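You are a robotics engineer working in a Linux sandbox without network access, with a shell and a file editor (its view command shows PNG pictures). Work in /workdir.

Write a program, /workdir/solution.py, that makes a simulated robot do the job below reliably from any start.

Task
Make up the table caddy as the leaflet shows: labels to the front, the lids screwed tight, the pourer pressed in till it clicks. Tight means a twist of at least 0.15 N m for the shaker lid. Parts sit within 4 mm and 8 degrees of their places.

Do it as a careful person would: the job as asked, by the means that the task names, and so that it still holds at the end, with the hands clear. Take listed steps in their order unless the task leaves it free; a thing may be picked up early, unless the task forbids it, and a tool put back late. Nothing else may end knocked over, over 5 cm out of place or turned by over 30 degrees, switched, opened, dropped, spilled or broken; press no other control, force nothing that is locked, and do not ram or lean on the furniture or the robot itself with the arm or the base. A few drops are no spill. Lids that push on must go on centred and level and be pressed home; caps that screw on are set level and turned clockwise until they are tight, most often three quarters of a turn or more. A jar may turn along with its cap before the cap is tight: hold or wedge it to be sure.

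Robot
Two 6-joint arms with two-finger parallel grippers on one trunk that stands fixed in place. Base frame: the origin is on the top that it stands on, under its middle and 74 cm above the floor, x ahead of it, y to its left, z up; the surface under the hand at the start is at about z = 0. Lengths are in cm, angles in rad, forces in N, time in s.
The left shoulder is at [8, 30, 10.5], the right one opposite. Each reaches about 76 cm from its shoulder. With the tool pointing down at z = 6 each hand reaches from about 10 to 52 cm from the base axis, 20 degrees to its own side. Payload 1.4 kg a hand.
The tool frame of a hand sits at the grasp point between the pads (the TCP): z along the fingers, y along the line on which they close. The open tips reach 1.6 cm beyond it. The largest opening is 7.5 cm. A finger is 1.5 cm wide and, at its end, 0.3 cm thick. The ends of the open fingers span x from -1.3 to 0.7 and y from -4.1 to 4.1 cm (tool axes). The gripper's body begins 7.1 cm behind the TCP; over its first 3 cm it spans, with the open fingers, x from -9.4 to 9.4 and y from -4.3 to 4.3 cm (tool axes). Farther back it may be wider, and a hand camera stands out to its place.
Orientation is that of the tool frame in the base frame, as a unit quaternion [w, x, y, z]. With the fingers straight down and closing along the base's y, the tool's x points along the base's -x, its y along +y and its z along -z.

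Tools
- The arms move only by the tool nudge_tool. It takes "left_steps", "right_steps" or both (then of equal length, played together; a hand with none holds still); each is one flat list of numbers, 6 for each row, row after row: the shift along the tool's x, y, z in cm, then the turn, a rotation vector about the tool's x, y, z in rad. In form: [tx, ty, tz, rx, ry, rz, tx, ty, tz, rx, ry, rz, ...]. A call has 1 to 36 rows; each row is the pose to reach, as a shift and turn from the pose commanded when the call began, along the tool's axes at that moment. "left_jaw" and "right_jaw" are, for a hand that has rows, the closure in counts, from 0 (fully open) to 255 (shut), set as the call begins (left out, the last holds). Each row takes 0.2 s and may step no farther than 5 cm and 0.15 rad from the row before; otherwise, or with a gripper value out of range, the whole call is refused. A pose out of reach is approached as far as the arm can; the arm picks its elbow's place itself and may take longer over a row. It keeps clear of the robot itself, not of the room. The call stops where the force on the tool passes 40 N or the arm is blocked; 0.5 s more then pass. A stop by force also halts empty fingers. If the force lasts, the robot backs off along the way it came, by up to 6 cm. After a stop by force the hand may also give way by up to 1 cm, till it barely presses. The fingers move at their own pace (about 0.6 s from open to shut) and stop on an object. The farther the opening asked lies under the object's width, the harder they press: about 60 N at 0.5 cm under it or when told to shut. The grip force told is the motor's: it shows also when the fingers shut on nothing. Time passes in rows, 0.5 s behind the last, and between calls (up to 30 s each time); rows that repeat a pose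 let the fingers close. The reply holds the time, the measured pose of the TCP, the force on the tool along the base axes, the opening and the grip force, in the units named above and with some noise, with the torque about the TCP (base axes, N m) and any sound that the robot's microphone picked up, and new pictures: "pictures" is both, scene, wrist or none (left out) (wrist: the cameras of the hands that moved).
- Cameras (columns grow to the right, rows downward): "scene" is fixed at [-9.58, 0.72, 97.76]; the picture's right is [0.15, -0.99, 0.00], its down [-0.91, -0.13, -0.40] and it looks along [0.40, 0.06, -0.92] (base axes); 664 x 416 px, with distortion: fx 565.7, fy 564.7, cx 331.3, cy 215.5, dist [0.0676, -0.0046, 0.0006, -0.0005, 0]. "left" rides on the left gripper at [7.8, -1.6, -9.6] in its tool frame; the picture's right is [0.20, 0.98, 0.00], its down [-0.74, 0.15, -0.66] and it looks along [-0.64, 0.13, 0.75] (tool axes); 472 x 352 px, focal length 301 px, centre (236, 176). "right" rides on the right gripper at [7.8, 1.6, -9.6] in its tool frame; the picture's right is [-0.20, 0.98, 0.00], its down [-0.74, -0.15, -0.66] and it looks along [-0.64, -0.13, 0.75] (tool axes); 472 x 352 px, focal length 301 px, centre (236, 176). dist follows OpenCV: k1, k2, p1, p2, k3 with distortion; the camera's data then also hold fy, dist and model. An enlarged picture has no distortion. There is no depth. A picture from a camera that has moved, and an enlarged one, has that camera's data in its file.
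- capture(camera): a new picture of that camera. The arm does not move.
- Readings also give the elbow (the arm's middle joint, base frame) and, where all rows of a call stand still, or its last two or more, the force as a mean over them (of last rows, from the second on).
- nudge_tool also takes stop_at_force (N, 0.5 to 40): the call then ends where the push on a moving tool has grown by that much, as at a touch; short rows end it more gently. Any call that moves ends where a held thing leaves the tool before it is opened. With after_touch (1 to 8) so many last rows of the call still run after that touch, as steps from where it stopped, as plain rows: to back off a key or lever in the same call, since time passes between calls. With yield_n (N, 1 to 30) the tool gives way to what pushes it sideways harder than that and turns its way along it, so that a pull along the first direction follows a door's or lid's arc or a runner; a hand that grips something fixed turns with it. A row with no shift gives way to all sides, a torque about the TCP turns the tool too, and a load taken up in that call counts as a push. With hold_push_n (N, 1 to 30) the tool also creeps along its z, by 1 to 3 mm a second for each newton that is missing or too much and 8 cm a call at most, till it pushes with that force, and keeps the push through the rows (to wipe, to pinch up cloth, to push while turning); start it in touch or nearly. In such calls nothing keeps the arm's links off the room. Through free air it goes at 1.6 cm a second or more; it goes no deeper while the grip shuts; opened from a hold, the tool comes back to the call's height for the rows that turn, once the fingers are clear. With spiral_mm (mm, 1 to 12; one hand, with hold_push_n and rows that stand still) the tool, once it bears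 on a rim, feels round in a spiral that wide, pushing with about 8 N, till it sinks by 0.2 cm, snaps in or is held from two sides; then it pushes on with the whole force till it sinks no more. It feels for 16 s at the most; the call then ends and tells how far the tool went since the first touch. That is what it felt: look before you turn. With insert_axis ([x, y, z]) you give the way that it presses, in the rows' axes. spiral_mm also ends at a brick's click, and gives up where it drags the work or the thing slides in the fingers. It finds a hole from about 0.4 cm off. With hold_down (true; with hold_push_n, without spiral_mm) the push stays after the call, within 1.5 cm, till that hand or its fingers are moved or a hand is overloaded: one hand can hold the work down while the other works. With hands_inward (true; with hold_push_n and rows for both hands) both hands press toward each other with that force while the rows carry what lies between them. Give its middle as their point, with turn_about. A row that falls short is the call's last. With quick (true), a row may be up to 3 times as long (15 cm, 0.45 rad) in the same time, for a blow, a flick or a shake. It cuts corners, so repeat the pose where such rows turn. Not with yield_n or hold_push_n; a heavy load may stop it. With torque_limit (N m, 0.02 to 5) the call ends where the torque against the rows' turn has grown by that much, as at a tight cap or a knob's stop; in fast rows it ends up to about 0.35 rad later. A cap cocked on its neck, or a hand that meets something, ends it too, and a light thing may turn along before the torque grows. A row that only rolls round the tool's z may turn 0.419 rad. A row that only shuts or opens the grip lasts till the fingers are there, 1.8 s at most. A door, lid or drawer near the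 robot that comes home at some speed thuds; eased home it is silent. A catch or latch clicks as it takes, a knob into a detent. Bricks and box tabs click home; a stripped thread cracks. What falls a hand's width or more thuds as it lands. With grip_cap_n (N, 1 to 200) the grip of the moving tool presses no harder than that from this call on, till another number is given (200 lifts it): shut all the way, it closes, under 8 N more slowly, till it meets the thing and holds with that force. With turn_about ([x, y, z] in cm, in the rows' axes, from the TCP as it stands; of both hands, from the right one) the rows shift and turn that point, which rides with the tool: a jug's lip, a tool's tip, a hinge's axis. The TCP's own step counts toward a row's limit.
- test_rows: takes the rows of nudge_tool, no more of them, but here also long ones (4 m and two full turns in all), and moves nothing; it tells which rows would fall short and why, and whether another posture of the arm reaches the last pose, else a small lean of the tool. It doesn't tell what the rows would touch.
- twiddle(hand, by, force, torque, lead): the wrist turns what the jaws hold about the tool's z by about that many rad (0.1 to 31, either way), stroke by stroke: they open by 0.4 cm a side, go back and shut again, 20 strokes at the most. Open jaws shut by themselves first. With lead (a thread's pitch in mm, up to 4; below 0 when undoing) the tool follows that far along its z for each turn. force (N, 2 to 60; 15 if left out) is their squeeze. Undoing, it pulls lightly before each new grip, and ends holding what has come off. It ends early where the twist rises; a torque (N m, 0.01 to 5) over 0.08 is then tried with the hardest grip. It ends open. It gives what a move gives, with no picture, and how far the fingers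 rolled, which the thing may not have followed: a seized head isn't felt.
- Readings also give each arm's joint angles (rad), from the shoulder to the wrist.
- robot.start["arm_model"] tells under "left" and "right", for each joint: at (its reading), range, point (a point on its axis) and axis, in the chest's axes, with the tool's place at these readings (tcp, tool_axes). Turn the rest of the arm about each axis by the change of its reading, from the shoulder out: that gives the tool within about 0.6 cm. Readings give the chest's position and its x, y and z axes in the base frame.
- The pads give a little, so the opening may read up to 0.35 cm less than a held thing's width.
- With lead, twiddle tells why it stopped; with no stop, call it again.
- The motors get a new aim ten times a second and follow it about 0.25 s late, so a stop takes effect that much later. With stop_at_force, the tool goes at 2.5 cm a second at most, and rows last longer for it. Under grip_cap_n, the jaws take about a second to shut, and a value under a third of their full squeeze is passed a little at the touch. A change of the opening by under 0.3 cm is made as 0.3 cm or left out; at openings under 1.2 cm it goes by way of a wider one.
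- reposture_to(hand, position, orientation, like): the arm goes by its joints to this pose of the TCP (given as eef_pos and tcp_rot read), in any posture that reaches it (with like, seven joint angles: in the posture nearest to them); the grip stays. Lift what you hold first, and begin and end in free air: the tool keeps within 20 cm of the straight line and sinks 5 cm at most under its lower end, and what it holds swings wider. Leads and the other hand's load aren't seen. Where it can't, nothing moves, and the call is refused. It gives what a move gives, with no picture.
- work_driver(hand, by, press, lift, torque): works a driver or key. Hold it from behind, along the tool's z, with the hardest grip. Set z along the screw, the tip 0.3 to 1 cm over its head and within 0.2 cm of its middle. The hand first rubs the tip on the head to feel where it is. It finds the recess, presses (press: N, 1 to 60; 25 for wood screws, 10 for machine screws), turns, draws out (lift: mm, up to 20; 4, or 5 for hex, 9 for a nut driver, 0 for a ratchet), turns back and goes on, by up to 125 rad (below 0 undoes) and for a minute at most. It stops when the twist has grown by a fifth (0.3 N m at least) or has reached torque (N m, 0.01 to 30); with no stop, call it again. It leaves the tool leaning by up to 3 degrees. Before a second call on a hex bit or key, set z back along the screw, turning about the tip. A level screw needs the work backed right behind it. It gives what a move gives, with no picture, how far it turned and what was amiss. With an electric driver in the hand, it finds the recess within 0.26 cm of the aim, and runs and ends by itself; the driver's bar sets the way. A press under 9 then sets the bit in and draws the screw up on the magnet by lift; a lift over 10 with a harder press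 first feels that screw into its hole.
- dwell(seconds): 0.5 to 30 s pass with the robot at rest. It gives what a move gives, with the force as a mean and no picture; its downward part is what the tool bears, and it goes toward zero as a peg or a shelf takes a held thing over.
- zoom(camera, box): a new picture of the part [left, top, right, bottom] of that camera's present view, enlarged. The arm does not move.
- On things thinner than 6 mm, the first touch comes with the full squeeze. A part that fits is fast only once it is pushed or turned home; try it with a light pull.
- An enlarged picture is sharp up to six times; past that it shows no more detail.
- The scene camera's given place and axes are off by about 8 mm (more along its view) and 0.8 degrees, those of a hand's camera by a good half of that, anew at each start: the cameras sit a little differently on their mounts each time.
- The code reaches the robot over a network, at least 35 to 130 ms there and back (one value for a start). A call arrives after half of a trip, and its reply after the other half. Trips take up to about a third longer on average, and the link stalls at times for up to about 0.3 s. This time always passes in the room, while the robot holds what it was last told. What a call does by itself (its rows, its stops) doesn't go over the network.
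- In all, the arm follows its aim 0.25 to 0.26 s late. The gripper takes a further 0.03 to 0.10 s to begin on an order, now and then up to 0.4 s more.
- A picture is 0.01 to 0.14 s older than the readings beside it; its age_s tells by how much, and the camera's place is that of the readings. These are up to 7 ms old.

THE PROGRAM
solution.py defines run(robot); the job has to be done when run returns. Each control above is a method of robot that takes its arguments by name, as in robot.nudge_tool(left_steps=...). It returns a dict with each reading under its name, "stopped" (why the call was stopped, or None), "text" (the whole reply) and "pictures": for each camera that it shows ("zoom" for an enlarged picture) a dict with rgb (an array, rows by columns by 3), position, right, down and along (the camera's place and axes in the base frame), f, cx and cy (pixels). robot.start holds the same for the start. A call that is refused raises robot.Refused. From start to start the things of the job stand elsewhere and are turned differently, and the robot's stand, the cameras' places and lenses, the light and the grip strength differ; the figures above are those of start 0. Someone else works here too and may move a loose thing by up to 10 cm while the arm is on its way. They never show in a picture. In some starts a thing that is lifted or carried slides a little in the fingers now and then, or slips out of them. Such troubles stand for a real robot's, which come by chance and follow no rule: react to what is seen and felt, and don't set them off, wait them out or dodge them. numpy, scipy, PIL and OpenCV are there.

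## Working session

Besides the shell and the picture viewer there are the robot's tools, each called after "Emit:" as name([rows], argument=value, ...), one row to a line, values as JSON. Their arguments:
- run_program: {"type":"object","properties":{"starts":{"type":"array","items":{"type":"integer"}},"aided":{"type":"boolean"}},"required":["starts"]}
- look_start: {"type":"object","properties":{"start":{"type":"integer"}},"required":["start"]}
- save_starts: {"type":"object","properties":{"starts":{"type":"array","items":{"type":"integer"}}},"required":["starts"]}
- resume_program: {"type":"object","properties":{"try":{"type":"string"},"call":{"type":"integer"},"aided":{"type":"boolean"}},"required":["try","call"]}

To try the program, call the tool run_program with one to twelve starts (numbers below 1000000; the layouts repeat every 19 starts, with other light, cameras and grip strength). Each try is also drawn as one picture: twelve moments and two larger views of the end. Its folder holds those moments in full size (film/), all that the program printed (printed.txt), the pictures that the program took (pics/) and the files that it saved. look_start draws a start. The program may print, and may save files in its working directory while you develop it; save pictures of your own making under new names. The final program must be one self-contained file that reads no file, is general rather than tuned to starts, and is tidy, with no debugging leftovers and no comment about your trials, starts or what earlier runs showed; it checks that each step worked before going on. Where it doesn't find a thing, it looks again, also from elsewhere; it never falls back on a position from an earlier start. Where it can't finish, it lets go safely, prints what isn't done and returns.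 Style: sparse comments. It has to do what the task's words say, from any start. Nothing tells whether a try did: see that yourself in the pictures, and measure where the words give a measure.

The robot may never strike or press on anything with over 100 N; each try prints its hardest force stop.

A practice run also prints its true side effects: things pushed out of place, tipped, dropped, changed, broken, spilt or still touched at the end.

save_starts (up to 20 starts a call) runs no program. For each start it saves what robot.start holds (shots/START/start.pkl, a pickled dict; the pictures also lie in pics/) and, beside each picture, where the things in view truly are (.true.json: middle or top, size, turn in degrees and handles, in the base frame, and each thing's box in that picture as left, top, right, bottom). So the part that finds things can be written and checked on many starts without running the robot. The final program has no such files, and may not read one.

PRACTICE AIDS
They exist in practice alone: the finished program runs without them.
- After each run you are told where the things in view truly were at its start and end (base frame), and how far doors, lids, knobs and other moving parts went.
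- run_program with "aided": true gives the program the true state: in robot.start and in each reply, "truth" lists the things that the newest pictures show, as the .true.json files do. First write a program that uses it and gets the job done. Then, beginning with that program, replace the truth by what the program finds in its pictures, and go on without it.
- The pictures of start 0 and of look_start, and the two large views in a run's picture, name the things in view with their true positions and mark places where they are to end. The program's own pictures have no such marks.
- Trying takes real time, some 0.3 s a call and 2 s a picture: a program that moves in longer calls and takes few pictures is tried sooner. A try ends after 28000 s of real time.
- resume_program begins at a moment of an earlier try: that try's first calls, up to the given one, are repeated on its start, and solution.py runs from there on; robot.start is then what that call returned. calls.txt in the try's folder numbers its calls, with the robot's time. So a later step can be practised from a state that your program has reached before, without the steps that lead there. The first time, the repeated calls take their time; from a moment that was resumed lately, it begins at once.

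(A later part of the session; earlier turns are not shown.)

```bash
cd /workdir && wc -l src/*.py && cat src/a_geom.py src/b_vision.py
```

```text
  162 src/a_geom.py
  275 src/b_vision.py
  173 src/c_shapes.py
  101 src/d_room.py
  306 src/e_arm.py
   66 src/f_calib.py
  217 src/g_sight.py
  187 src/h_bench.py
  153 src/i_plan.py
  120 src/j_hands.py
  156 src/k_job.py
 1916 total
"""Makes up the table caddy with two arms, guided by their hand cameras. Lengths in cm, angles in rad."""
import itertools
from dataclasses import dataclass, field

import cv2
import numpy as np
from scipy.spatial.transform import Rotation

UP = np.array([0.0, 0.0, 1.0])
norm = np.linalg.norm


class Trouble(Exception):
    """A step did not work; it may be tried afresh."""


# ---------------------------------------------------------------- poses

def pose(R=None, p=(0.0, 0.0, 0.0)):
    R, p = np.eye(3) if R is None else np.asarray(R), np.asarray(p, float)
    T = np.zeros(np.broadcast_shapes(R.shape[:-2], p.shape[:-1]) + (4, 4))
    T[..., :3, :3], T[..., :3, 3], T[..., 3, 3] = R, p, 1.0
    return T


def shift(p):
    return pose(None, p)


def inv(T):
    Rt = np.swapaxes(T[..., :3, :3], -1, -2)
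    return pose(Rt, -(Rt @ T[..., :3, 3:])[..., 0])


def rot(axis, angle):
    angle = np.asarray(angle, float)
    R = np.zeros(angle.shape + (3, 3))
    j, k = (axis + 1) % 3, (axis + 2) % 3
    R[..., axis, axis] = 1.0
    R[..., j, j] = R[..., k, k] = np.cos(angle)
    R[..., k, j], R[..., j, k] = np.sin(angle), -np.sin(angle)
    return R


def spin(axis, angle):
    return pose(rot(axis, angle))


def twist(x):
    """Pose from a shift and a rotation vector."""
    x = np.asarray(x, float)
    R = Rotation.from_rotvec(x[..., 3:].reshape(-1, 3)).as_matrix()
    return pose(R.reshape(x.shape[:-1] + (3, 3)), x[..., :3])


def untwist(T):
    w = Rotation.from_matrix(T[..., :3, :3].reshape(-1, 3, 3)).as_rotvec()
    return np.concatenate([T[..., :3, 3], w.reshape(T.shape[:-2] + (3,))], -1)


def adjoint(T):
    """Carries a small shift and turn from the frame T into the frame that T is given in."""
    R = T[:3, :3]
    return np.block([[R, np.cross(T[:3, 3], R.T).T], [np.zeros((3, 3)), R]])


def apply(T, P):
    """Points P (n, 3) or (3,) carried by one pose or by a stack of poses."""
    P = np.asarray(P, float)
    if P.ndim == 1:
        return T[..., :3, :3] @ P + T[..., :3, 3]
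    return P @ np.swapaxes(T[..., :3, :3], -1, -2) + T[..., None, :3, 3]


def unit(v):
    return v / (norm(v, axis=-1, keepdims=True) + 1e-12)


def apart(A, B):
    """Distance and angle between two poses."""
    x = untwist(inv(A) @ B)
    return norm(x[..., :3], axis=-1), norm(x[..., 3:], axis=-1)


def between(A, B, fractions):
    return A @ twist(np.outer(fractions, untwist(inv(A) @ B)))


def grid(*axes):
    return np.array(list(itertools.product(*axes)), float)


def wrap(angle, period=2 * np.pi):
    return (angle + period / 2) % period - period / 2


# ---------------------------------------------------------------- kinematics

SIDES = {"left": 1.0, "right": -1.0}
AXES = (2, 1, 1, 1, 0, 2)
LINKS = np.array([[0, 0, 0], [2, 0, 10.5], [0, 0, 26.4], [24.5, 0, 6], [0, 0, -7.4], [0, 0, 0]], float)
FLANGE = pose(np.diag([-1.0, 1.0, -1.0]), (-4.4, 0.0, -16.63))
LOWER = np.array([-2.2, -1.45, -1.15, -3.05, -1.45, -2.03])
UPPER = np.array([2.2, 2.0, 1.42, -0.05, 1.45, 2.03])


def forward(q):
    """Tool pose, joint points and joint axes in the frame of the arm's foot."""
    R = np.broadcast_to(np.eye(3), q.shape[:-1] + (3, 3))
    p, points, axes = np.zeros(q.shape[:-1] + (3,)), [], []
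    for i in range(6):
        p = p + R @ LINKS[i]
        points.append(p)
        axes.append(R[..., AXES[i]])
        R = R @ rot(AXES[i], q[..., i])
    return pose(R, p) @ FLANGE, np.stack(points, -2), np.stack(axes, -2)


def backward(T):
    """Elbow-up joint angles for a tool pose; NaN where it is out of reach."""
    W = T @ inv(FLANGE)
    p = W[..., :3, 3]
    turn = np.arctan2(p[..., 1], p[..., 0])
    N = rot(2, -turn) @ W[..., :3, :3]
    pitch = np.arctan2(N[..., 0, 2], N[..., 2, 2])
    r = np.hypot(p[..., 0], p[..., 1]) - LINKS[4, 2] * np.sin(pitch) - LINKS[1, 0]
    z = p[..., 2] - LINKS[4, 2] * np.cos(pitch) - LINKS[1, 2]
    upper, fore = norm(LINKS[2]), norm(LINKS[3])
    with np.errstate(invalid="ignore"):
        bend = np.arccos((r * r + z * z - upper ** 2 - fore ** 2) / (2 * upper * fore))
    shoulder = np.arctan2(r, z) - np.arctan2(fore * np.sin(bend), upper + fore * np.cos(bend))
    elbow = bend - np.arctan2(LINKS[3, 0], LINKS[3, 2])
    return np.stack([turn, shoulder, elbow, pitch - shoulder - elbow,
                     -np.arcsin(np.clip(N[..., 1, 2], -1, 1)), np.arctan2(N[..., 1, 0], N[..., 1, 1])], -1)


def gravity_torques(q):
    T, p, axes = forward(q)
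    centres = np.stack([p[..., 1, :], (p[..., 1, :] + p[..., 2, :]) / 2, (p[..., 2, :] + p[..., 3, :]) / 2,
                        p[..., 4, :], p[..., 5, :], apply(T, (-4.0, 0.0, -10.0))], -2)
    weight = 0.0981 * np.array([0.2, 1.47, 1.0, 0.47, 0.4, 0.9])[:, None]
    beyond = np.cumsum((weight * centres)[..., ::-1, :], -2)[..., ::-1, :] - np.cumsum(weight[::-1], 0)[::-1] * p
    return (np.cross(beyond, -UP) * axes).sum(-1)


def room_to_limits(q):
    return np.nan_to_num(np.minimum(q - LOWER, UPPER - q).min(-1), nan=-1.0)


def hand_spheres(side, opening):
    """Spheres (x, y, z, radius) that fill the fingers, the gripper's body and the camera, in the tool frame."""
    profile = [(1.45, -0.8, 0.3), (0.7, -1.5, 0.4), (0.0, -2.1, 0.5), (-1.0, -3.0, 0.7), (-2.0, -4.0, 1.0),
               (-3.0, -5.1, 1.35), (-4.0, -6.3, 1.7), (-5.0, -8.0, 2.15), (-6.3, -10.3, 2.7)]
    out = []
    for z, back, thick in profile:
        r = thick / 2
        for x in np.linspace(back + r, 0.75 - r, int((0.75 - back) / (0.9 + r)) + 2):
            out += [(x, s * (opening / 2 + r), z, r) for s in (-1, 1)]
    out += [(x, y, -7.9, 1.35) for x in (-8.9, -6.7, -4.4, -2.3, -0.5) for y in (-3.4, -1.1, 1.1, 3.4)]
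    out += [(-4.4, 0, -11, 3.3), (-4.4, 0, -14, 3.3), (-8.4, 0, -10.3, 1.8), (8.5, -1.7 * side, -10.5, 2.2)]
    out += [(x, -0.17 * (x + 1.5) * side, -11.8 + 0.1 * x, 0.9) for x in (0.0, 1.7, 3.4, 5.1)]
    return np.array(out)
from a_geom import *  # BUILD
from scipy.spatial import ConvexHull


# ---------------------------------------------------------------- shapes

def loft(rings, n=32):
    """Corners of a body with rounded-square sections, each given as (height, half width[, corner radius])."""
    a = (np.arange(n) + 0.5) * 2 * np.pi / n
    way = np.c_[np.cos(a), np.sin(a)]
    out = []
    for z, half, *corner in rings:
        r = corner[0] if corner else half
        out.append(np.c_[np.sign(way) * (half - r) + way * r, np.full(n, z)])
    return np.concatenate(out)


def block(lo, hi):
    return grid(*zip(lo, hi))


def faces_of(corners):
    return np.unique(ConvexHull(corners).equations.round(5), axis=0)


def hidden(P, eye, faces, slack=0.03):
    """Whether a convex body lies between the points and the eye."""
    depth = P @ faces[:, :3].T + faces[:, 3] + slack
    rate = (eye - P) @ faces[:, :3].T
    t = -depth / np.where(np.abs(rate) < 1e-9, 1e-9, rate)
    enter = np.where(rate <= -1e-9, t, 0.0).max(1)
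    leave = np.where(rate > -1e-9, t, 1.0).min(1)
    return np.maximum(enter, 0) < np.minimum(leave, 1)


class Shape:
    """The edges that a thing shows in a picture, as sample points, and the convex bodies that hide them."""

    def __init__(self, step):
        self.step, self.bodies = step, []
        self.P, self.D, self.N = np.zeros((0, 3)), np.zeros((0, 3)), np.zeros((0, 2, 3))
        self.crease, self.weight = np.zeros(0, bool), np.zeros(0)

    def edge(self, a, b, normals, crease, weight):
        a, b = np.asarray(a, float), np.asarray(b, float)
        n = max(1, round(norm(b - a) / self.step))
        self.P = np.r_[self.P, a + np.outer((np.arange(n) + 0.5) / n, b - a)]
        self.D = np.r_[self.D, np.tile(unit(b - a), (n, 1))]
        self.N = np.r_[self.N, np.tile(normals, (n, 1, 1))]
        self.crease = np.r_[self.crease, [crease] * n]
        self.weight = np.r_[self.weight, [weight * min(1.0, norm(b - a) / self.step)] * n]

    def line(self, points, closed=True, facing=(0, 0, 0), weight=1.0):
        points = list(points)
        for a, b in zip(points, points[1:] + points[:closed]):
            self.edge(a, b, np.array([facing, facing], float), True, weight)
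        return self

    def body(self, corners, opaque=True, weight=1.0, crease=0.5):
        hull = ConvexHull(corners)
        for i, others in enumerate(hull.neighbors):
            for k, j in enumerate(others):
                normals = hull.equations[[i, j], :3]
                bend = np.arccos(min(1.0, normals[0] @ normals[1]))
                if i < j and bend > 0.01:
                    self.edge(*corners[np.delete(hull.simplices[i], k)], normals, bend > crease, weight)
        return self.screen(corners) if opaque else self

    def screen(self, corners):
        self.bodies.append(faces_of(corners))
        return self

    def facing(self, eye):
        front = ((eye[..., None, :] - self.P)[..., None, :] * self.N).sum(-1) >= 0
        return np.where(self.crease, front.any(-1), front[..., 0] != front[..., 1])

    def seen(self, eye):
        index = np.flatnonzero(self.facing(eye))
        for faces in self.bodies:
            index = index[~hidden(self.P[index], eye, faces)]
        return index


# ---------------------------------------------------------------- pictures

class Shot:
    """A picture, the pose of its camera, and what is known to stand in its way."""

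    def __init__(self, picture, T):
        self.rgb, self.T = np.asarray(picture["rgb"]), T
        self.f, self.c = float(picture["f"]), np.array([picture["cx"], picture["cy"]]) - 0.5
        self.size = np.array(self.rgb.shape[1::-1])
        self.smooth = cv2.GaussianBlur(self.rgb.astype(np.float32), (0, 0), 0.7)
        self.covered = np.zeros(self.rgb.shape[:2], np.uint8)
        self.screens, self.cache = [], {}

    @property
    def eye(self):
        return self.T[:3, 3]

    def pixels(self, Q):
        return Q[..., :2] / np.maximum(Q[..., 2:], 0.5) * self.f + self.c

    def project(self, P):
        return self.pixels(apply(inv(self.T), P))

    def rays(self, uv):
        return unit(np.c_[(uv - self.c) / self.f, np.ones(len(uv))] @ self.T[:3, :3].T)

    def at(self, image, uv):
        i = np.clip(np.rint(uv), 0, self.size - 1).astype(int)
        return image[i[..., 1], i[..., 0]]

    def sample(self, image, uv):
        uv = uv.astype(np.float32)
        return cv2.remap(image, uv[..., 0], uv[..., 1], cv2.INTER_LINEAR, borderMode=cv2.BORDER_REPLICATE)

    def open_at(self, uv):
        return ((uv > 2) & (uv < self.size - 3)).all(-1) & (self.at(self.covered, uv) == 0)

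    def cover(self, corners, grow):
        """Marks the outline of a convex body, given in the camera's frame, as hidden."""
        corners = corners[corners[:, 2] > 0.5]
        hull = cv2.convexHull(np.clip(self.pixels(corners), -9000, 9000).astype(np.int32))
        cv2.fillConvexPoly(self.covered, hull, 1)
        cv2.polylines(self.covered, [hull], True, 1, max(1, int(2 * grow * self.f)))

    def clear(self, P, but=None):
        free = np.ones(len(P), bool)
        for owner, T, faces in self.screens:
            if owner is not but:
                free &= ~hidden(apply(inv(T), P), apply(inv(T), self.eye), faces, 0.0)
        return free

    def edge_maps(self, blur):
        """For twelve directions, how clearly an edge runs across them near each pixel."""
        if "edges" not in self.cache:
            image = np.log(self.smooth + 20)
            gx, gy = cv2.Sobel(image, -1, 1, 0) / 8, cv2.Sobel(image, -1, 0, 1) / 8
            xx, xy, yy = (gx * gx).sum(2), (gx * gy).sum(2), (gy * gy).sum(2)
            maps = []
            for c, s in zip(np.cos(np.arange(12) * np.pi / 12).tolist(), np.sin(np.arange(12) * np.pi / 12).tolist()):
                energy = np.maximum(c * c * xx + 2 * c * s * xy + s * s * yy, 0)
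                maps.append(np.sqrt(energy) / (np.sqrt(energy) + 0.04) * (energy / (xx + yy + 1e-9)) ** 3)
            self.cache["edges"] = maps
        if blur not in self.cache:
            disc = cv2.getStructuringElement(cv2.MORPH_ELLIPSE, (2 * blur + 1,) * 2)
            maps = np.array([cv2.GaussianBlur(cv2.dilate(m, disc), (0, 0), blur) for m in self.cache["edges"]])
            self.cache[blur] = ((maps - 0.8 * maps.mean(0)) * (self.covered == 0)).astype(np.float16)
        return self.cache[blur]

    def edges_across(self, uv, normal, reach):
        """Offsets and strengths of the edges met along each normal."""
        steps = np.arange(-reach - 1, reach + 1.01, 0.5)
        line = uv[:, None] + normal[:, None] * steps[:, None]
        along = (normal[:, ::-1] * (-1, 1))[:, None]
        profile = sum(self.sample(self.smooth, line + k * along) for k in (-2, -1, 0, 1, 2)) / 5
        slope = norm(profile[:, 2:] - profile[:, :-2], axis=2)
        a, b, c = slope[:, :-2], slope[:, 1:-1], slope[:, 2:]
        peak = (b >= a) & (b > c)
        contrast = peak * b / (profile[:, 2:-2].mean(2) + 20)
        return steps[2:-2] + peak * 0.25 * (a - c) / np.minimum(a - 2 * b + c, -1e-9), contrast / (contrast + 0.04)


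def image_normals(Q, D):
    t = unit(D[..., :2] * Q[..., 2:] - Q[..., :2] * D[..., 2:])
    return t[..., ::-1] * (-1, 1)


def edge_scores(shape, poses, shot, blur, most=120):
    """For many poses at once: the summed agreement with the picture's edges, and the amount in view."""
    maps, M = shot.edge_maps(blur), inv(shot.T) @ poses
    eyes = inv(M)[:, :3, 3]
    index = shape.seen(eyes.mean(0)) if eyes.std(0).max() < 6 else np.flatnonzero(shape.crease)
    total = shape.weight[index].sum()
    index = index[::len(index) // most + 1]
    weight = shape.weight[index] * total / max(shape.weight[index].sum(), 1e-9)
    score, amount = [], []
    for part in np.array_split(M, len(M) // 2000 + 1):
        Q = apply(part, shape.P[index])
        uv, n = shot.pixels(Q), image_normals(Q, shape.D[index] @ np.swapaxes(part[:, :3, :3], 1, 2))
        w = shot.open_at(uv) * (Q[..., 2] > 1) * weight
        i = np.clip(np.rint(uv), 0, shot.size - 1).astype(int)
        way = np.rint(np.arctan2(n[..., 1], n[..., 0]) * 12 / np.pi).astype(int) % 12
        score.append((maps[way, i[..., 1], i[..., 0]] * w).sum(1))
        amount.append(w.sum(1))
    return np.concatenate(score), np.concatenate(amount)


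@dataclass
class Fit:
    T: np.ndarray
    score: float = 0.0
    amount: float = 0.0
    info: np.ndarray = field(default_factory=lambda: np.zeros((6, 6)))
    colour: float = 0.0

    @property
    def support(self):
        return self.score / max(self.amount, 1e-9)


def stiffness(*sigmas):
    return np.diag(1.0 / np.square(sigmas))


def fit_edges(shape, T, shots, prior, widths=(4, 3, 2, 1.4, 1, 0.8), play=0.0, anchor=None, owner=None):
    """Draws a shape's pose onto the edges in the shots.

    prior is the information that holds it to the anchor pose. Each shot may be off sideways by about play,
    and in scale to match.
    """
    anchor, play = T if anchor is None else anchor, max(play, 1e-4)
    size = 6 + 3 * len(shots)
    slips, result = np.zeros(size - 6), Fit(T)
    hold = np.zeros((size, size))
    hold[:6, :6] = prior
    hold[6:, 6:] = stiffness(*np.ravel([[play * s.f / norm(s.eye - T[:3, 3])] * 2 + [play / 4] for s in shots]))
    for width in widths:
        rows = []
        for k, shot in enumerate(shots):
            M = inv(shot.T) @ T
            index = shape.seen(inv(M)[:3, 3])
            Q = apply(M, shape.P[index])
            spread = shot.pixels(Q) - shot.pixels(apply(M, shape.P.mean(0)))
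            uv = shot.pixels(Q) + slips[3 * k:3 * k + 2] + slips[3 * k + 2] * spread
            keep = shot.open_at(uv) & (Q[:, 2] > 1) & shot.clear(apply(T, shape.P[index]), owner)
            if keep.sum() < 4:
                continue
            index, Q, uv = index[keep], Q[keep], uv[keep]
            n = image_normals(Q, shape.D[index] @ M[:3, :3].T)
            g = (shot.f / Q[:, 2:] * np.c_[n, -(n * Q[:, :2]).sum(1) / Q[:, 2]]) @ M[:3, :3]
            J = np.zeros((len(n), size))
            J[:, :6] = np.c_[g, np.cross(shape.P[index], g)]
            J[:, 6 + 3 * k:9 + 3 * k] = np.c_[n, (n * spread[keep]).sum(1)]
            rows.append((J, *shot.edges_across(uv, n, int(3 * width) + 1), shape.weight[index]))
        if not rows:
            return Fit(T)
        J, offset, strength, weight = (np.concatenate(part) for part in zip(*rows))
        away, x = np.r_[untwist(inv(anchor) @ T), slips], np.zeros(size)
        for _ in range(4):
            w = strength * np.exp(-0.5 * ((offset - (J @ x)[:, None]) / width) ** 2)
            best = w.argmax(1)[:, None]
            w, miss = np.take_along_axis(w, best, 1)[:, 0], np.take_along_axis(offset, best, 1)[:, 0]
            H = J.T @ (J * (weight * w * w)[:, None]) / width ** 2
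            x = np.linalg.solve(H + hold, J.T @ (weight * w * w * miss) / width ** 2 - hold @ away)
        T, slips = T @ twist(x[:6]), slips + x[6:]
        result = Fit(T, float(weight @ w), float(weight.sum()), H[:6, :6])
    return result


def sweep(shape, T, shot, reach):
    """Poses of the shape, near T, that suit a shot whose camera may point wrongly by up to reach (rad)."""
    centre = apply(inv(shot.T) @ T, shape.P.mean(0))
    aim = twist(np.r_[0, 0, 0, unit(np.cross(UP, centre)) * np.arccos(unit(centre)[2])])
    poses, step = T[None], 5 / shot.f
    for blur, turns, rolls, depths in ((3, np.arange(-reach, reach + step, step), (-0.07, 0, 0.07), (0,)),
                                       (1, np.arange(-3, 4) * 0.4 * step, (-0.03, 0, 0.03), (-1, 0, 1))):
        moves = shot.T @ aim @ twist(grid([0], [0], depths, turns, turns, rolls)) @ inv(shot.T @ aim)
        picked = []
        for start in poses:
            tried = moves @ start
            picked += list(tried[distinct(tried[:, :3, 3], edge_scores(shape, tried, shot, blur)[0], 1.0,
                                          4 if len(poses) == 1 else 1)])
        poses = np.array(picked)
    return poses


def distinct(points, scores, gap, count):
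    """Indices of the best-scoring points that lie at least gap apart."""
    scores, out = np.array(scores, float), []
    while len(out) < count and np.isfinite(scores).any():
        out.append(int(np.nanargmax(scores)))
        scores[norm(points - points[out[-1]], axis=1) < gap] = -np.inf
    return out
```

```bash
cd /workdir && cat src/c_shapes.py src/d_room.py
```

```text
from b_vision import *  # BUILD


# ---------------------------------------------------------------- the things

POCKETS = {"cheese": 11.7, "chilli": 3.9, "oregano": -3.9, "oil": -11.7}
POCKET_X, POCKET_HALF, CADDY_FLOOR, CADDY_TOP = -1.39, 2.47, 0.75, 3.05
SLOT = np.array([3.76, 0.0, 4.55])
BOARD_TOP, POCKET_FLOOR = 0.8, 1.0


@dataclass(eq=False)
class Solid:
    """A box whose upright edges may be rounded."""
    T: np.ndarray
    half: np.ndarray
    corner: float = 0.0

    def distance(self, P):
        d = np.abs(P) - self.half
        side = d[..., :2] + self.corner
        side = norm(np.maximum(side, 0), axis=-1) + np.minimum(side.max(-1), 0) - self.corner
        return np.hypot(np.maximum(side, 0), np.maximum(d[..., 2], 0)) + np.minimum(np.maximum(side, d[..., 2]), 0)


def slab(lo, hi, corner=0.0, T=np.eye(4)):
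    return Solid(T @ shift(np.add(lo, hi) / 2), np.subtract(hi, lo) / 2, corner)


def post(half, z0, z1, corner=None):
    return slab((-half, -half, z0), (half, half, z1), half if corner is None else corner)


@dataclass(eq=False)
class Kind:
    """How a thing looks and what room it takes. Its frame lies in its underside, with the front toward -x."""
    shape: Shape
    solids: list
    height: float = 0.0
    round: bool = False
    sides: int = 2
    rests: list = ()  # the ways in which it may rest: how it is turned, and how high a stand lifts it

    def __post_init__(self):
        self.middle = self.heart = np.array([0.0, 0.0, self.height / 2])
        self.corners = np.concatenate([apply(s.T, loft([(z, s.half[0], s.corner) for z in (-s.half[2], s.half[2])], 16)
                                             if s.corner else block(-s.half, s.half)) for s in self.solids])
        self.symmetries = spin(2, np.linspace(0, 2 * np.pi, 360 if self.round else self.sides, endpoint=False))
        self.radius = norm(self.corners - self.middle, axis=1).max()

    def coloured(self, corners, blob):
        """Notes the convex part that has the thing's colour, as points with outward normals as long as their areas."""
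        hull, random = ConvexHull(corners), np.random.default_rng(0)
        triangles = corners[hull.simplices]
        areas = np.cumsum(norm(np.cross(triangles[:, 1] - triangles[:, 0], triangles[:, 2] - triangles[:, 0]), axis=1))
        i = np.searchsorted(areas, (np.arange(120) + 0.5) / 120 * areas[-1])
        P = (random.dirichlet((1, 1, 1), 120)[..., None] * triangles[i]).sum(1)
        self.skin, self.heart, self.blob = np.c_[P, hull.equations[i, :3] * hull.area / 120], corners.mean(0), blob
        return self

    def seated(self, T, floors):
        """The like pose in which it rests level on one of the floors, if that is near."""
        up = T[2, :3]
        for R, lift in self.rests:
            flat = np.r_[unit(up[:2]) * norm(R[2, :2]), R[2, 2]] if self.round else R[2]
            for want in flat @ rot(2, np.arange(4) * np.pi / 2):
                if abs(abs(want[2]) - 0.5) > 0.49 and up @ want > np.cos(0.1):
                    S = T @ shift(self.heart) @ twist(np.r_[0, 0, 0, np.cross(want, up)]) @ shift(-self.heart)
                    drops = apply(S, self.corners)[:, 2].min() - np.array(floors) - lift
                    if np.abs(drops).min() < 0.8:
                        return shift(-UP * drops[np.abs(drops).argmin()]) @ S
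        return None


def rests(tilt, headings, rolls, lift=0.0):
    """Resting turns of a thing tipped by tilt toward each heading and rolled about its own axis; degrees."""
    return [(rot(2, h) @ rot(1, np.radians(tilt)) @ rot(2, r), lift) for h, r in np.radians(grid(headings, rolls))]


def rectangle(x, y, z, dx, dy):
    return [(x - dx, y - dy, z), (x + dx, y - dy, z), (x + dx, y + dy, z), (x - dx, y + dy, z)]


def caddy_kind():
    shape, half, ridge = Shape(0.7), POCKET_HALF, SLOT[2]
    section = [(-5, 0), (-4.96, 3.08), (2.39, 3.03), (2.48, ridge), (5.04, ridge - 0.02), (5, 0)]
    for x, z in section:
        shape.line([(x, -15.48, z), (x, 15.48, z)], closed=False)
    for y in (-15.48, 15.48):
        shape.line([(x, y, z) for x, z in section])
    for y in POCKETS.values():
        for level in (CADDY_TOP, CADDY_FLOOR):
            shape.line([(x, dy, z - 0.03 * (x - POCKET_X)) for x, dy, z in rectangle(POCKET_X, y, level, half, half)])
        shape.line([(-5.02, y + dy, z) for z, dy, _ in rectangle(1.85, 0, 0, 0.83, 2.62)], facing=(-1, 0, 0),
                   weight=0.5)
    shape.line(rectangle(*SLOT, 0.35, 1.1))
    walls = [-15.4] + sorted(y + s * (half + 0.03) for y in POCKETS.values() for s in (-1, 1)) + [15.4]
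    for a, b in zip(walls[::2], walls[1::2]):
        shape.screen(block((-4.9, a, 0), (4.9, b, 2.95)))
    for x0, x1, top in ((-4.9, 4.9, 0.65), (-4.9, POCKET_X - half, 3.05), (POCKET_X + half, 4.9, 2.95), (2.5, 5, 4.5)):
        shape.screen(block((x0, -15.4, 0), (x1, 15.4, top)))
    return Kind(shape, [slab((-5, -15.5, 0), (5, 15.5, CADDY_TOP)), slab((2.4, -15.5, 0), (5, 15.5, ridge))], ridge)


def jar_kind(level, shoulder, neck, foot, lip, height, label):
    contents = loft([(0.38, 2.05, 0.82), (level, 2.05, 0.82)])
    glass = loft([(-0.03, 2.13, 0.82), (0.08, 2.3, 0.85), (shoulder, 2.3, 0.85), (foot, neck + 0.08)])
    shape = Shape(0.4).body(contents).body(glass, opaque=False, weight=0.5, crease=np.pi)
    shape.body(loft([(foot, neck), (lip, neck)]), opaque=False, weight=0.5, crease=np.pi)
    shape.line(loft([(lip, neck)]), weight=0.4).line(loft([(height - 0.1, neck)]), weight=0.2)
    kind = Kind(shape, [post(2.3, 0, shoulder, 0.8), post(2.2, shoulder, foot), post(neck + 0.1, foot, height)], height,
                sides=4)
    kind.rests = (rests(0, [0], range(0, 90, 15)) + rests(18, range(0, 360, 45), range(0, 88, 22))
                  + rests(90, range(0, 360, 15), [0, 45]))
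    kind.level, kind.label = level, label
    return kind.coloured(contents, 2.0)


def pourer_kind():
    shape = Shape(0.2).body(loft([(1.33, 1.25), (2.51, 1.25), (2.8, 0.9)]))
    shape.body(loft([(2.8, 0.42), (6.4, 0.21)], 16)).body(loft([(0, 0.68), (1.33, 0.92)]), weight=0.5)
    kind = Kind(shape, [post(0.9, 0, 1.33), post(1.25, 1.33, 2.75), post(0.45, 2.75, 6.4)], 6.4, True)
    kind.rests = rests(0, [0], [0], 0.1) + rests(90, range(0, 360, 15), [0])
    return kind.coloured(loft([(0.1, 0.7), (1.33, 1.25), (2.7, 1.1)]), 1.2)


def lid_kind():
    kind = Kind(Shape(0.3).body(loft([(0, 2.2), (1.44, 2.2), (1.8, 1.8)])), [post(2.2, 0, 1.8)], 1.8, True)
    kind.rests = rests(0, [0], [0]) + rests(19, range(0, 360, 30), [0])
    return kind.coloured(loft([(1.78, 1.4), (1.8, 1.4)]), 1.4)


def sign_kind():
    kind = boxes_kind(0.4, (0.24, 0.97, 0, 8.9), (0.24, 2.78, 8.9, 14.15))
    kind.rests = rests(0, [0], range(-90, 90, 10), 0.5) + rests(90, range(0, 360, 10), [0])
    return kind.coloured(block((-0.24, -2.78, 8.9), (0.24, 2.78, 14.15)), 1.5)


def boxes_kind(step, *boxes):
    shape = Shape(step)
    for x, y, z0, z1 in boxes:
        shape.body(block((-x, -y, z0), (x, y, z1)))
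    return Kind(shape, [slab((-x, -y, z0), (x, y, z1)) for x, y, z0, z1 in boxes], boxes[-1][-1])


def leaflet_kind():
    shape, sheet = Shape(1.5), shift((-9.15, 0, 0)) @ spin(1, np.pi / 6)
    shape.line(apply(sheet, [(0, y, z) for z, y, _ in rectangle(15, 0, 0, 14.8, 21)]))
    for z in (13.7, 26.7):
        shape.line(apply(sheet, [(0, -20.2, z), (0, 20.2, z)]), closed=False)
    for y in np.arange(-2, 3) * 10.1:
        shape.line(apply(sheet, [(0, y, 1), (0, y, 26.7)]), closed=False)
    return Kind(shape, [slab((-0.3, -21, 0), (5, 21, 30.3), T=sheet), slab((0, -21, 0), (9.7, 21, 15))], 26.5)


CADDY, LEAFLET, LID, POURER, SIGN = caddy_kind(), leaflet_kind(), lid_kind(), pourer_kind(), sign_kind()
SHAKER = jar_kind(5.55, 5.96, 1.86, 6.5, 7.88, 8.2, 3.8)
CRUET = jar_kind(7.92, 8.5, 1.17, 10.0, 12.25, 12.6, 4.7)
REST = boxes_kind(0.5, (2, 3, 0, 0.3), (1.0, 2.0, 0.3, 3.45))
BOARD = boxes_kind(1.0, (12.95, 8.97, 0, BOARD_TOP))
CUP = Kind(Shape(0.3).body(loft([(0, 1.24), (1.5, 1.24)])), [post(1.25, 0, 1.5)], 1.5, True)
CUP_ON_BOARD = (-7.5, -4.5, BOARD_TOP)
PRINT = {"cheese": (2.95, 0.55, -1), "chilli": (2.95, 0.72, 1), "oregano": (3.0, 0.46, 1), "oil": (2.05, 0.95, 1)}


def finger_corners(opening):
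    """Corners of convex pieces that enclose the fingers and the palm, in the tool frame."""
    profile = [(1.62, -0.8, 0.3), (-1.5, -3.6, 0.8), (-4.0, -6.3, 1.75), (-6.0, -10.2, 2.7), (-7.2, -10.2, 2.7)]
    pieces = [block((-10, -max(opening / 2 + 2.7, 5.2), -9), (0.9, max(opening / 2 + 2.7, 5.2), -6.5))]
    for s, pair in itertools.product((-1, 1), zip(profile, profile[1:])):
        pieces.append(np.array([(x, s * (opening / 2 + y), z) for z, back, thick in pair
                                for x in (back, 0.75) for y in (0, thick)]))
    return pieces
from c_shapes import *  # BUILD


# ---------------------------------------------------------------- the room

@dataclass(eq=False)
class Thing:
    name: str
    kind: Kind
    T: np.ndarray
    faced: bool = False  # whether it is known which side its label is on

    @property
    def middle(self):
        return apply(self.T, self.kind.middle)

    @property
    def heart(self):
        return apply(self.T, self.kind.heart)

    @property
    def corners(self):
        return apply(self.T, self.kind.corners)

    def move_to(self, T):
        """Takes on a measured pose, keeping track of its sides as long as it has hardly turned."""
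        T = self.alike(T)
        self.T, self.faced = T, self.faced and apart(self.T, T)[1] < 0.5

    def alike(self, T):
        """Of the poses that look like T, the one nearest to its own."""
        poses = T @ self.kind.symmetries
        return poses[apart(self.T, poses)[1].argmin()]

    def solids(self):
        return [Solid(self.T @ s.T, s.half, s.corner) for s in self.kind.solids]

    def spheres(self):
        """Small spheres over its surface, in its own frame."""
        out = []
        for s in self.kind.solids:
            r = min(0.5, s.half.min())
            P = grid(*(np.linspace(r - h, h - r, int(1.3 * (h - r) + 1.99)) for h in s.half))
            d = s.distance(P)
            P[:, :2] -= unit(P[:, :2]) * np.maximum(d + r, 0)[:, None]
            out.append(np.c_[apply(s.T, P), np.full(len(P), r)][d > -r - 0.1])
        return np.concatenate(out)


class Room:
    """What is known to stand on the table."""

    def __init__(self):
        self.things, self.unknown = [], []
        self.fence(74, 52, -58)

    def fence(self, back, left, right):
        """Sets what the arms keep away from: the robot itself and whatever lies beyond the work area."""
        self.area = (11, right + 3, back - 6, left - 3)
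        self.fixtures = [slab((-40, -13, 0), (9, 13, 100)), slab((back, -200, 0), (200, 200, 100)),
                         slab((back - 44, left, 0), (200, 200, 100)), slab((-100, -200, 0), (200, right, 100))]
        self.fixtures += [slab((-4, y - 10, 0), (10, y + 10, 1)) for y in (-30, 30)]
        self.fixtures += [slab((-1, y - 7, 0), (13, y + 7, 17), 7) for y in (-30, 30)]

    def __getitem__(self, name):
        return next((thing for thing in self.things if thing.name == name), None)

    def add(self, thing):
        self.things.append(thing)
        return thing

    def solids(self, skip=()):
        return self.fixtures + self.unknown + [s for thing in self.things if thing not in skip for s in thing.solids()]

    def floors(self, p, reach=2.5):
        """Heights of what a thing near a point may stand on."""
        found, table = set(), True
        for thing in self.things:
            if thing.kind in (BOARD, CADDY):
                outside = (np.abs(apply(inv(thing.T), p)[:2]) - thing.kind.solids[0].half[:2]).max()
                table &= outside > -reach
                if outside < reach / 3:
                    found.add(BOARD_TOP if thing.kind is BOARD else POCKET_FLOOR)
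        return sorted(found | {0.0} if table else found)

    def gap(self, points, but=None):
        """Distances from points to the nearest fixture or thing, boards apart."""
        solids = [s for thing in self.things if thing is not but and thing.kind not in (BOARD, CUP) for s in thing.solids()]
        return np.min([s.distance(apply(inv(s.T), points)) for s in self.fixtures + solids], 0)


def clearance(P, radii, solids, most=4.0):
    """For each set of spheres P (sets, spheres, 3), the gap to the table and the solids, up to most."""
    gap = np.minimum((P[..., 2] - radii).min(1), most)
    lo, hi = (P - radii[:, None]).min(1), (P + radii[:, None]).max(1)
    for s in solids:
        span, centre = np.abs(s.T[:3, :3]) @ s.half, s.T[:3, 3]
        near = np.flatnonzero(np.maximum(lo - centre - span, centre - span - hi).max(1) < np.maximum(gap, -0.5))
        if len(near):
            gap[near] = np.minimum(gap[near], (s.distance((P[near] - centre) @ s.T[:3, :3]) - radii).min(1))
    return gap
```

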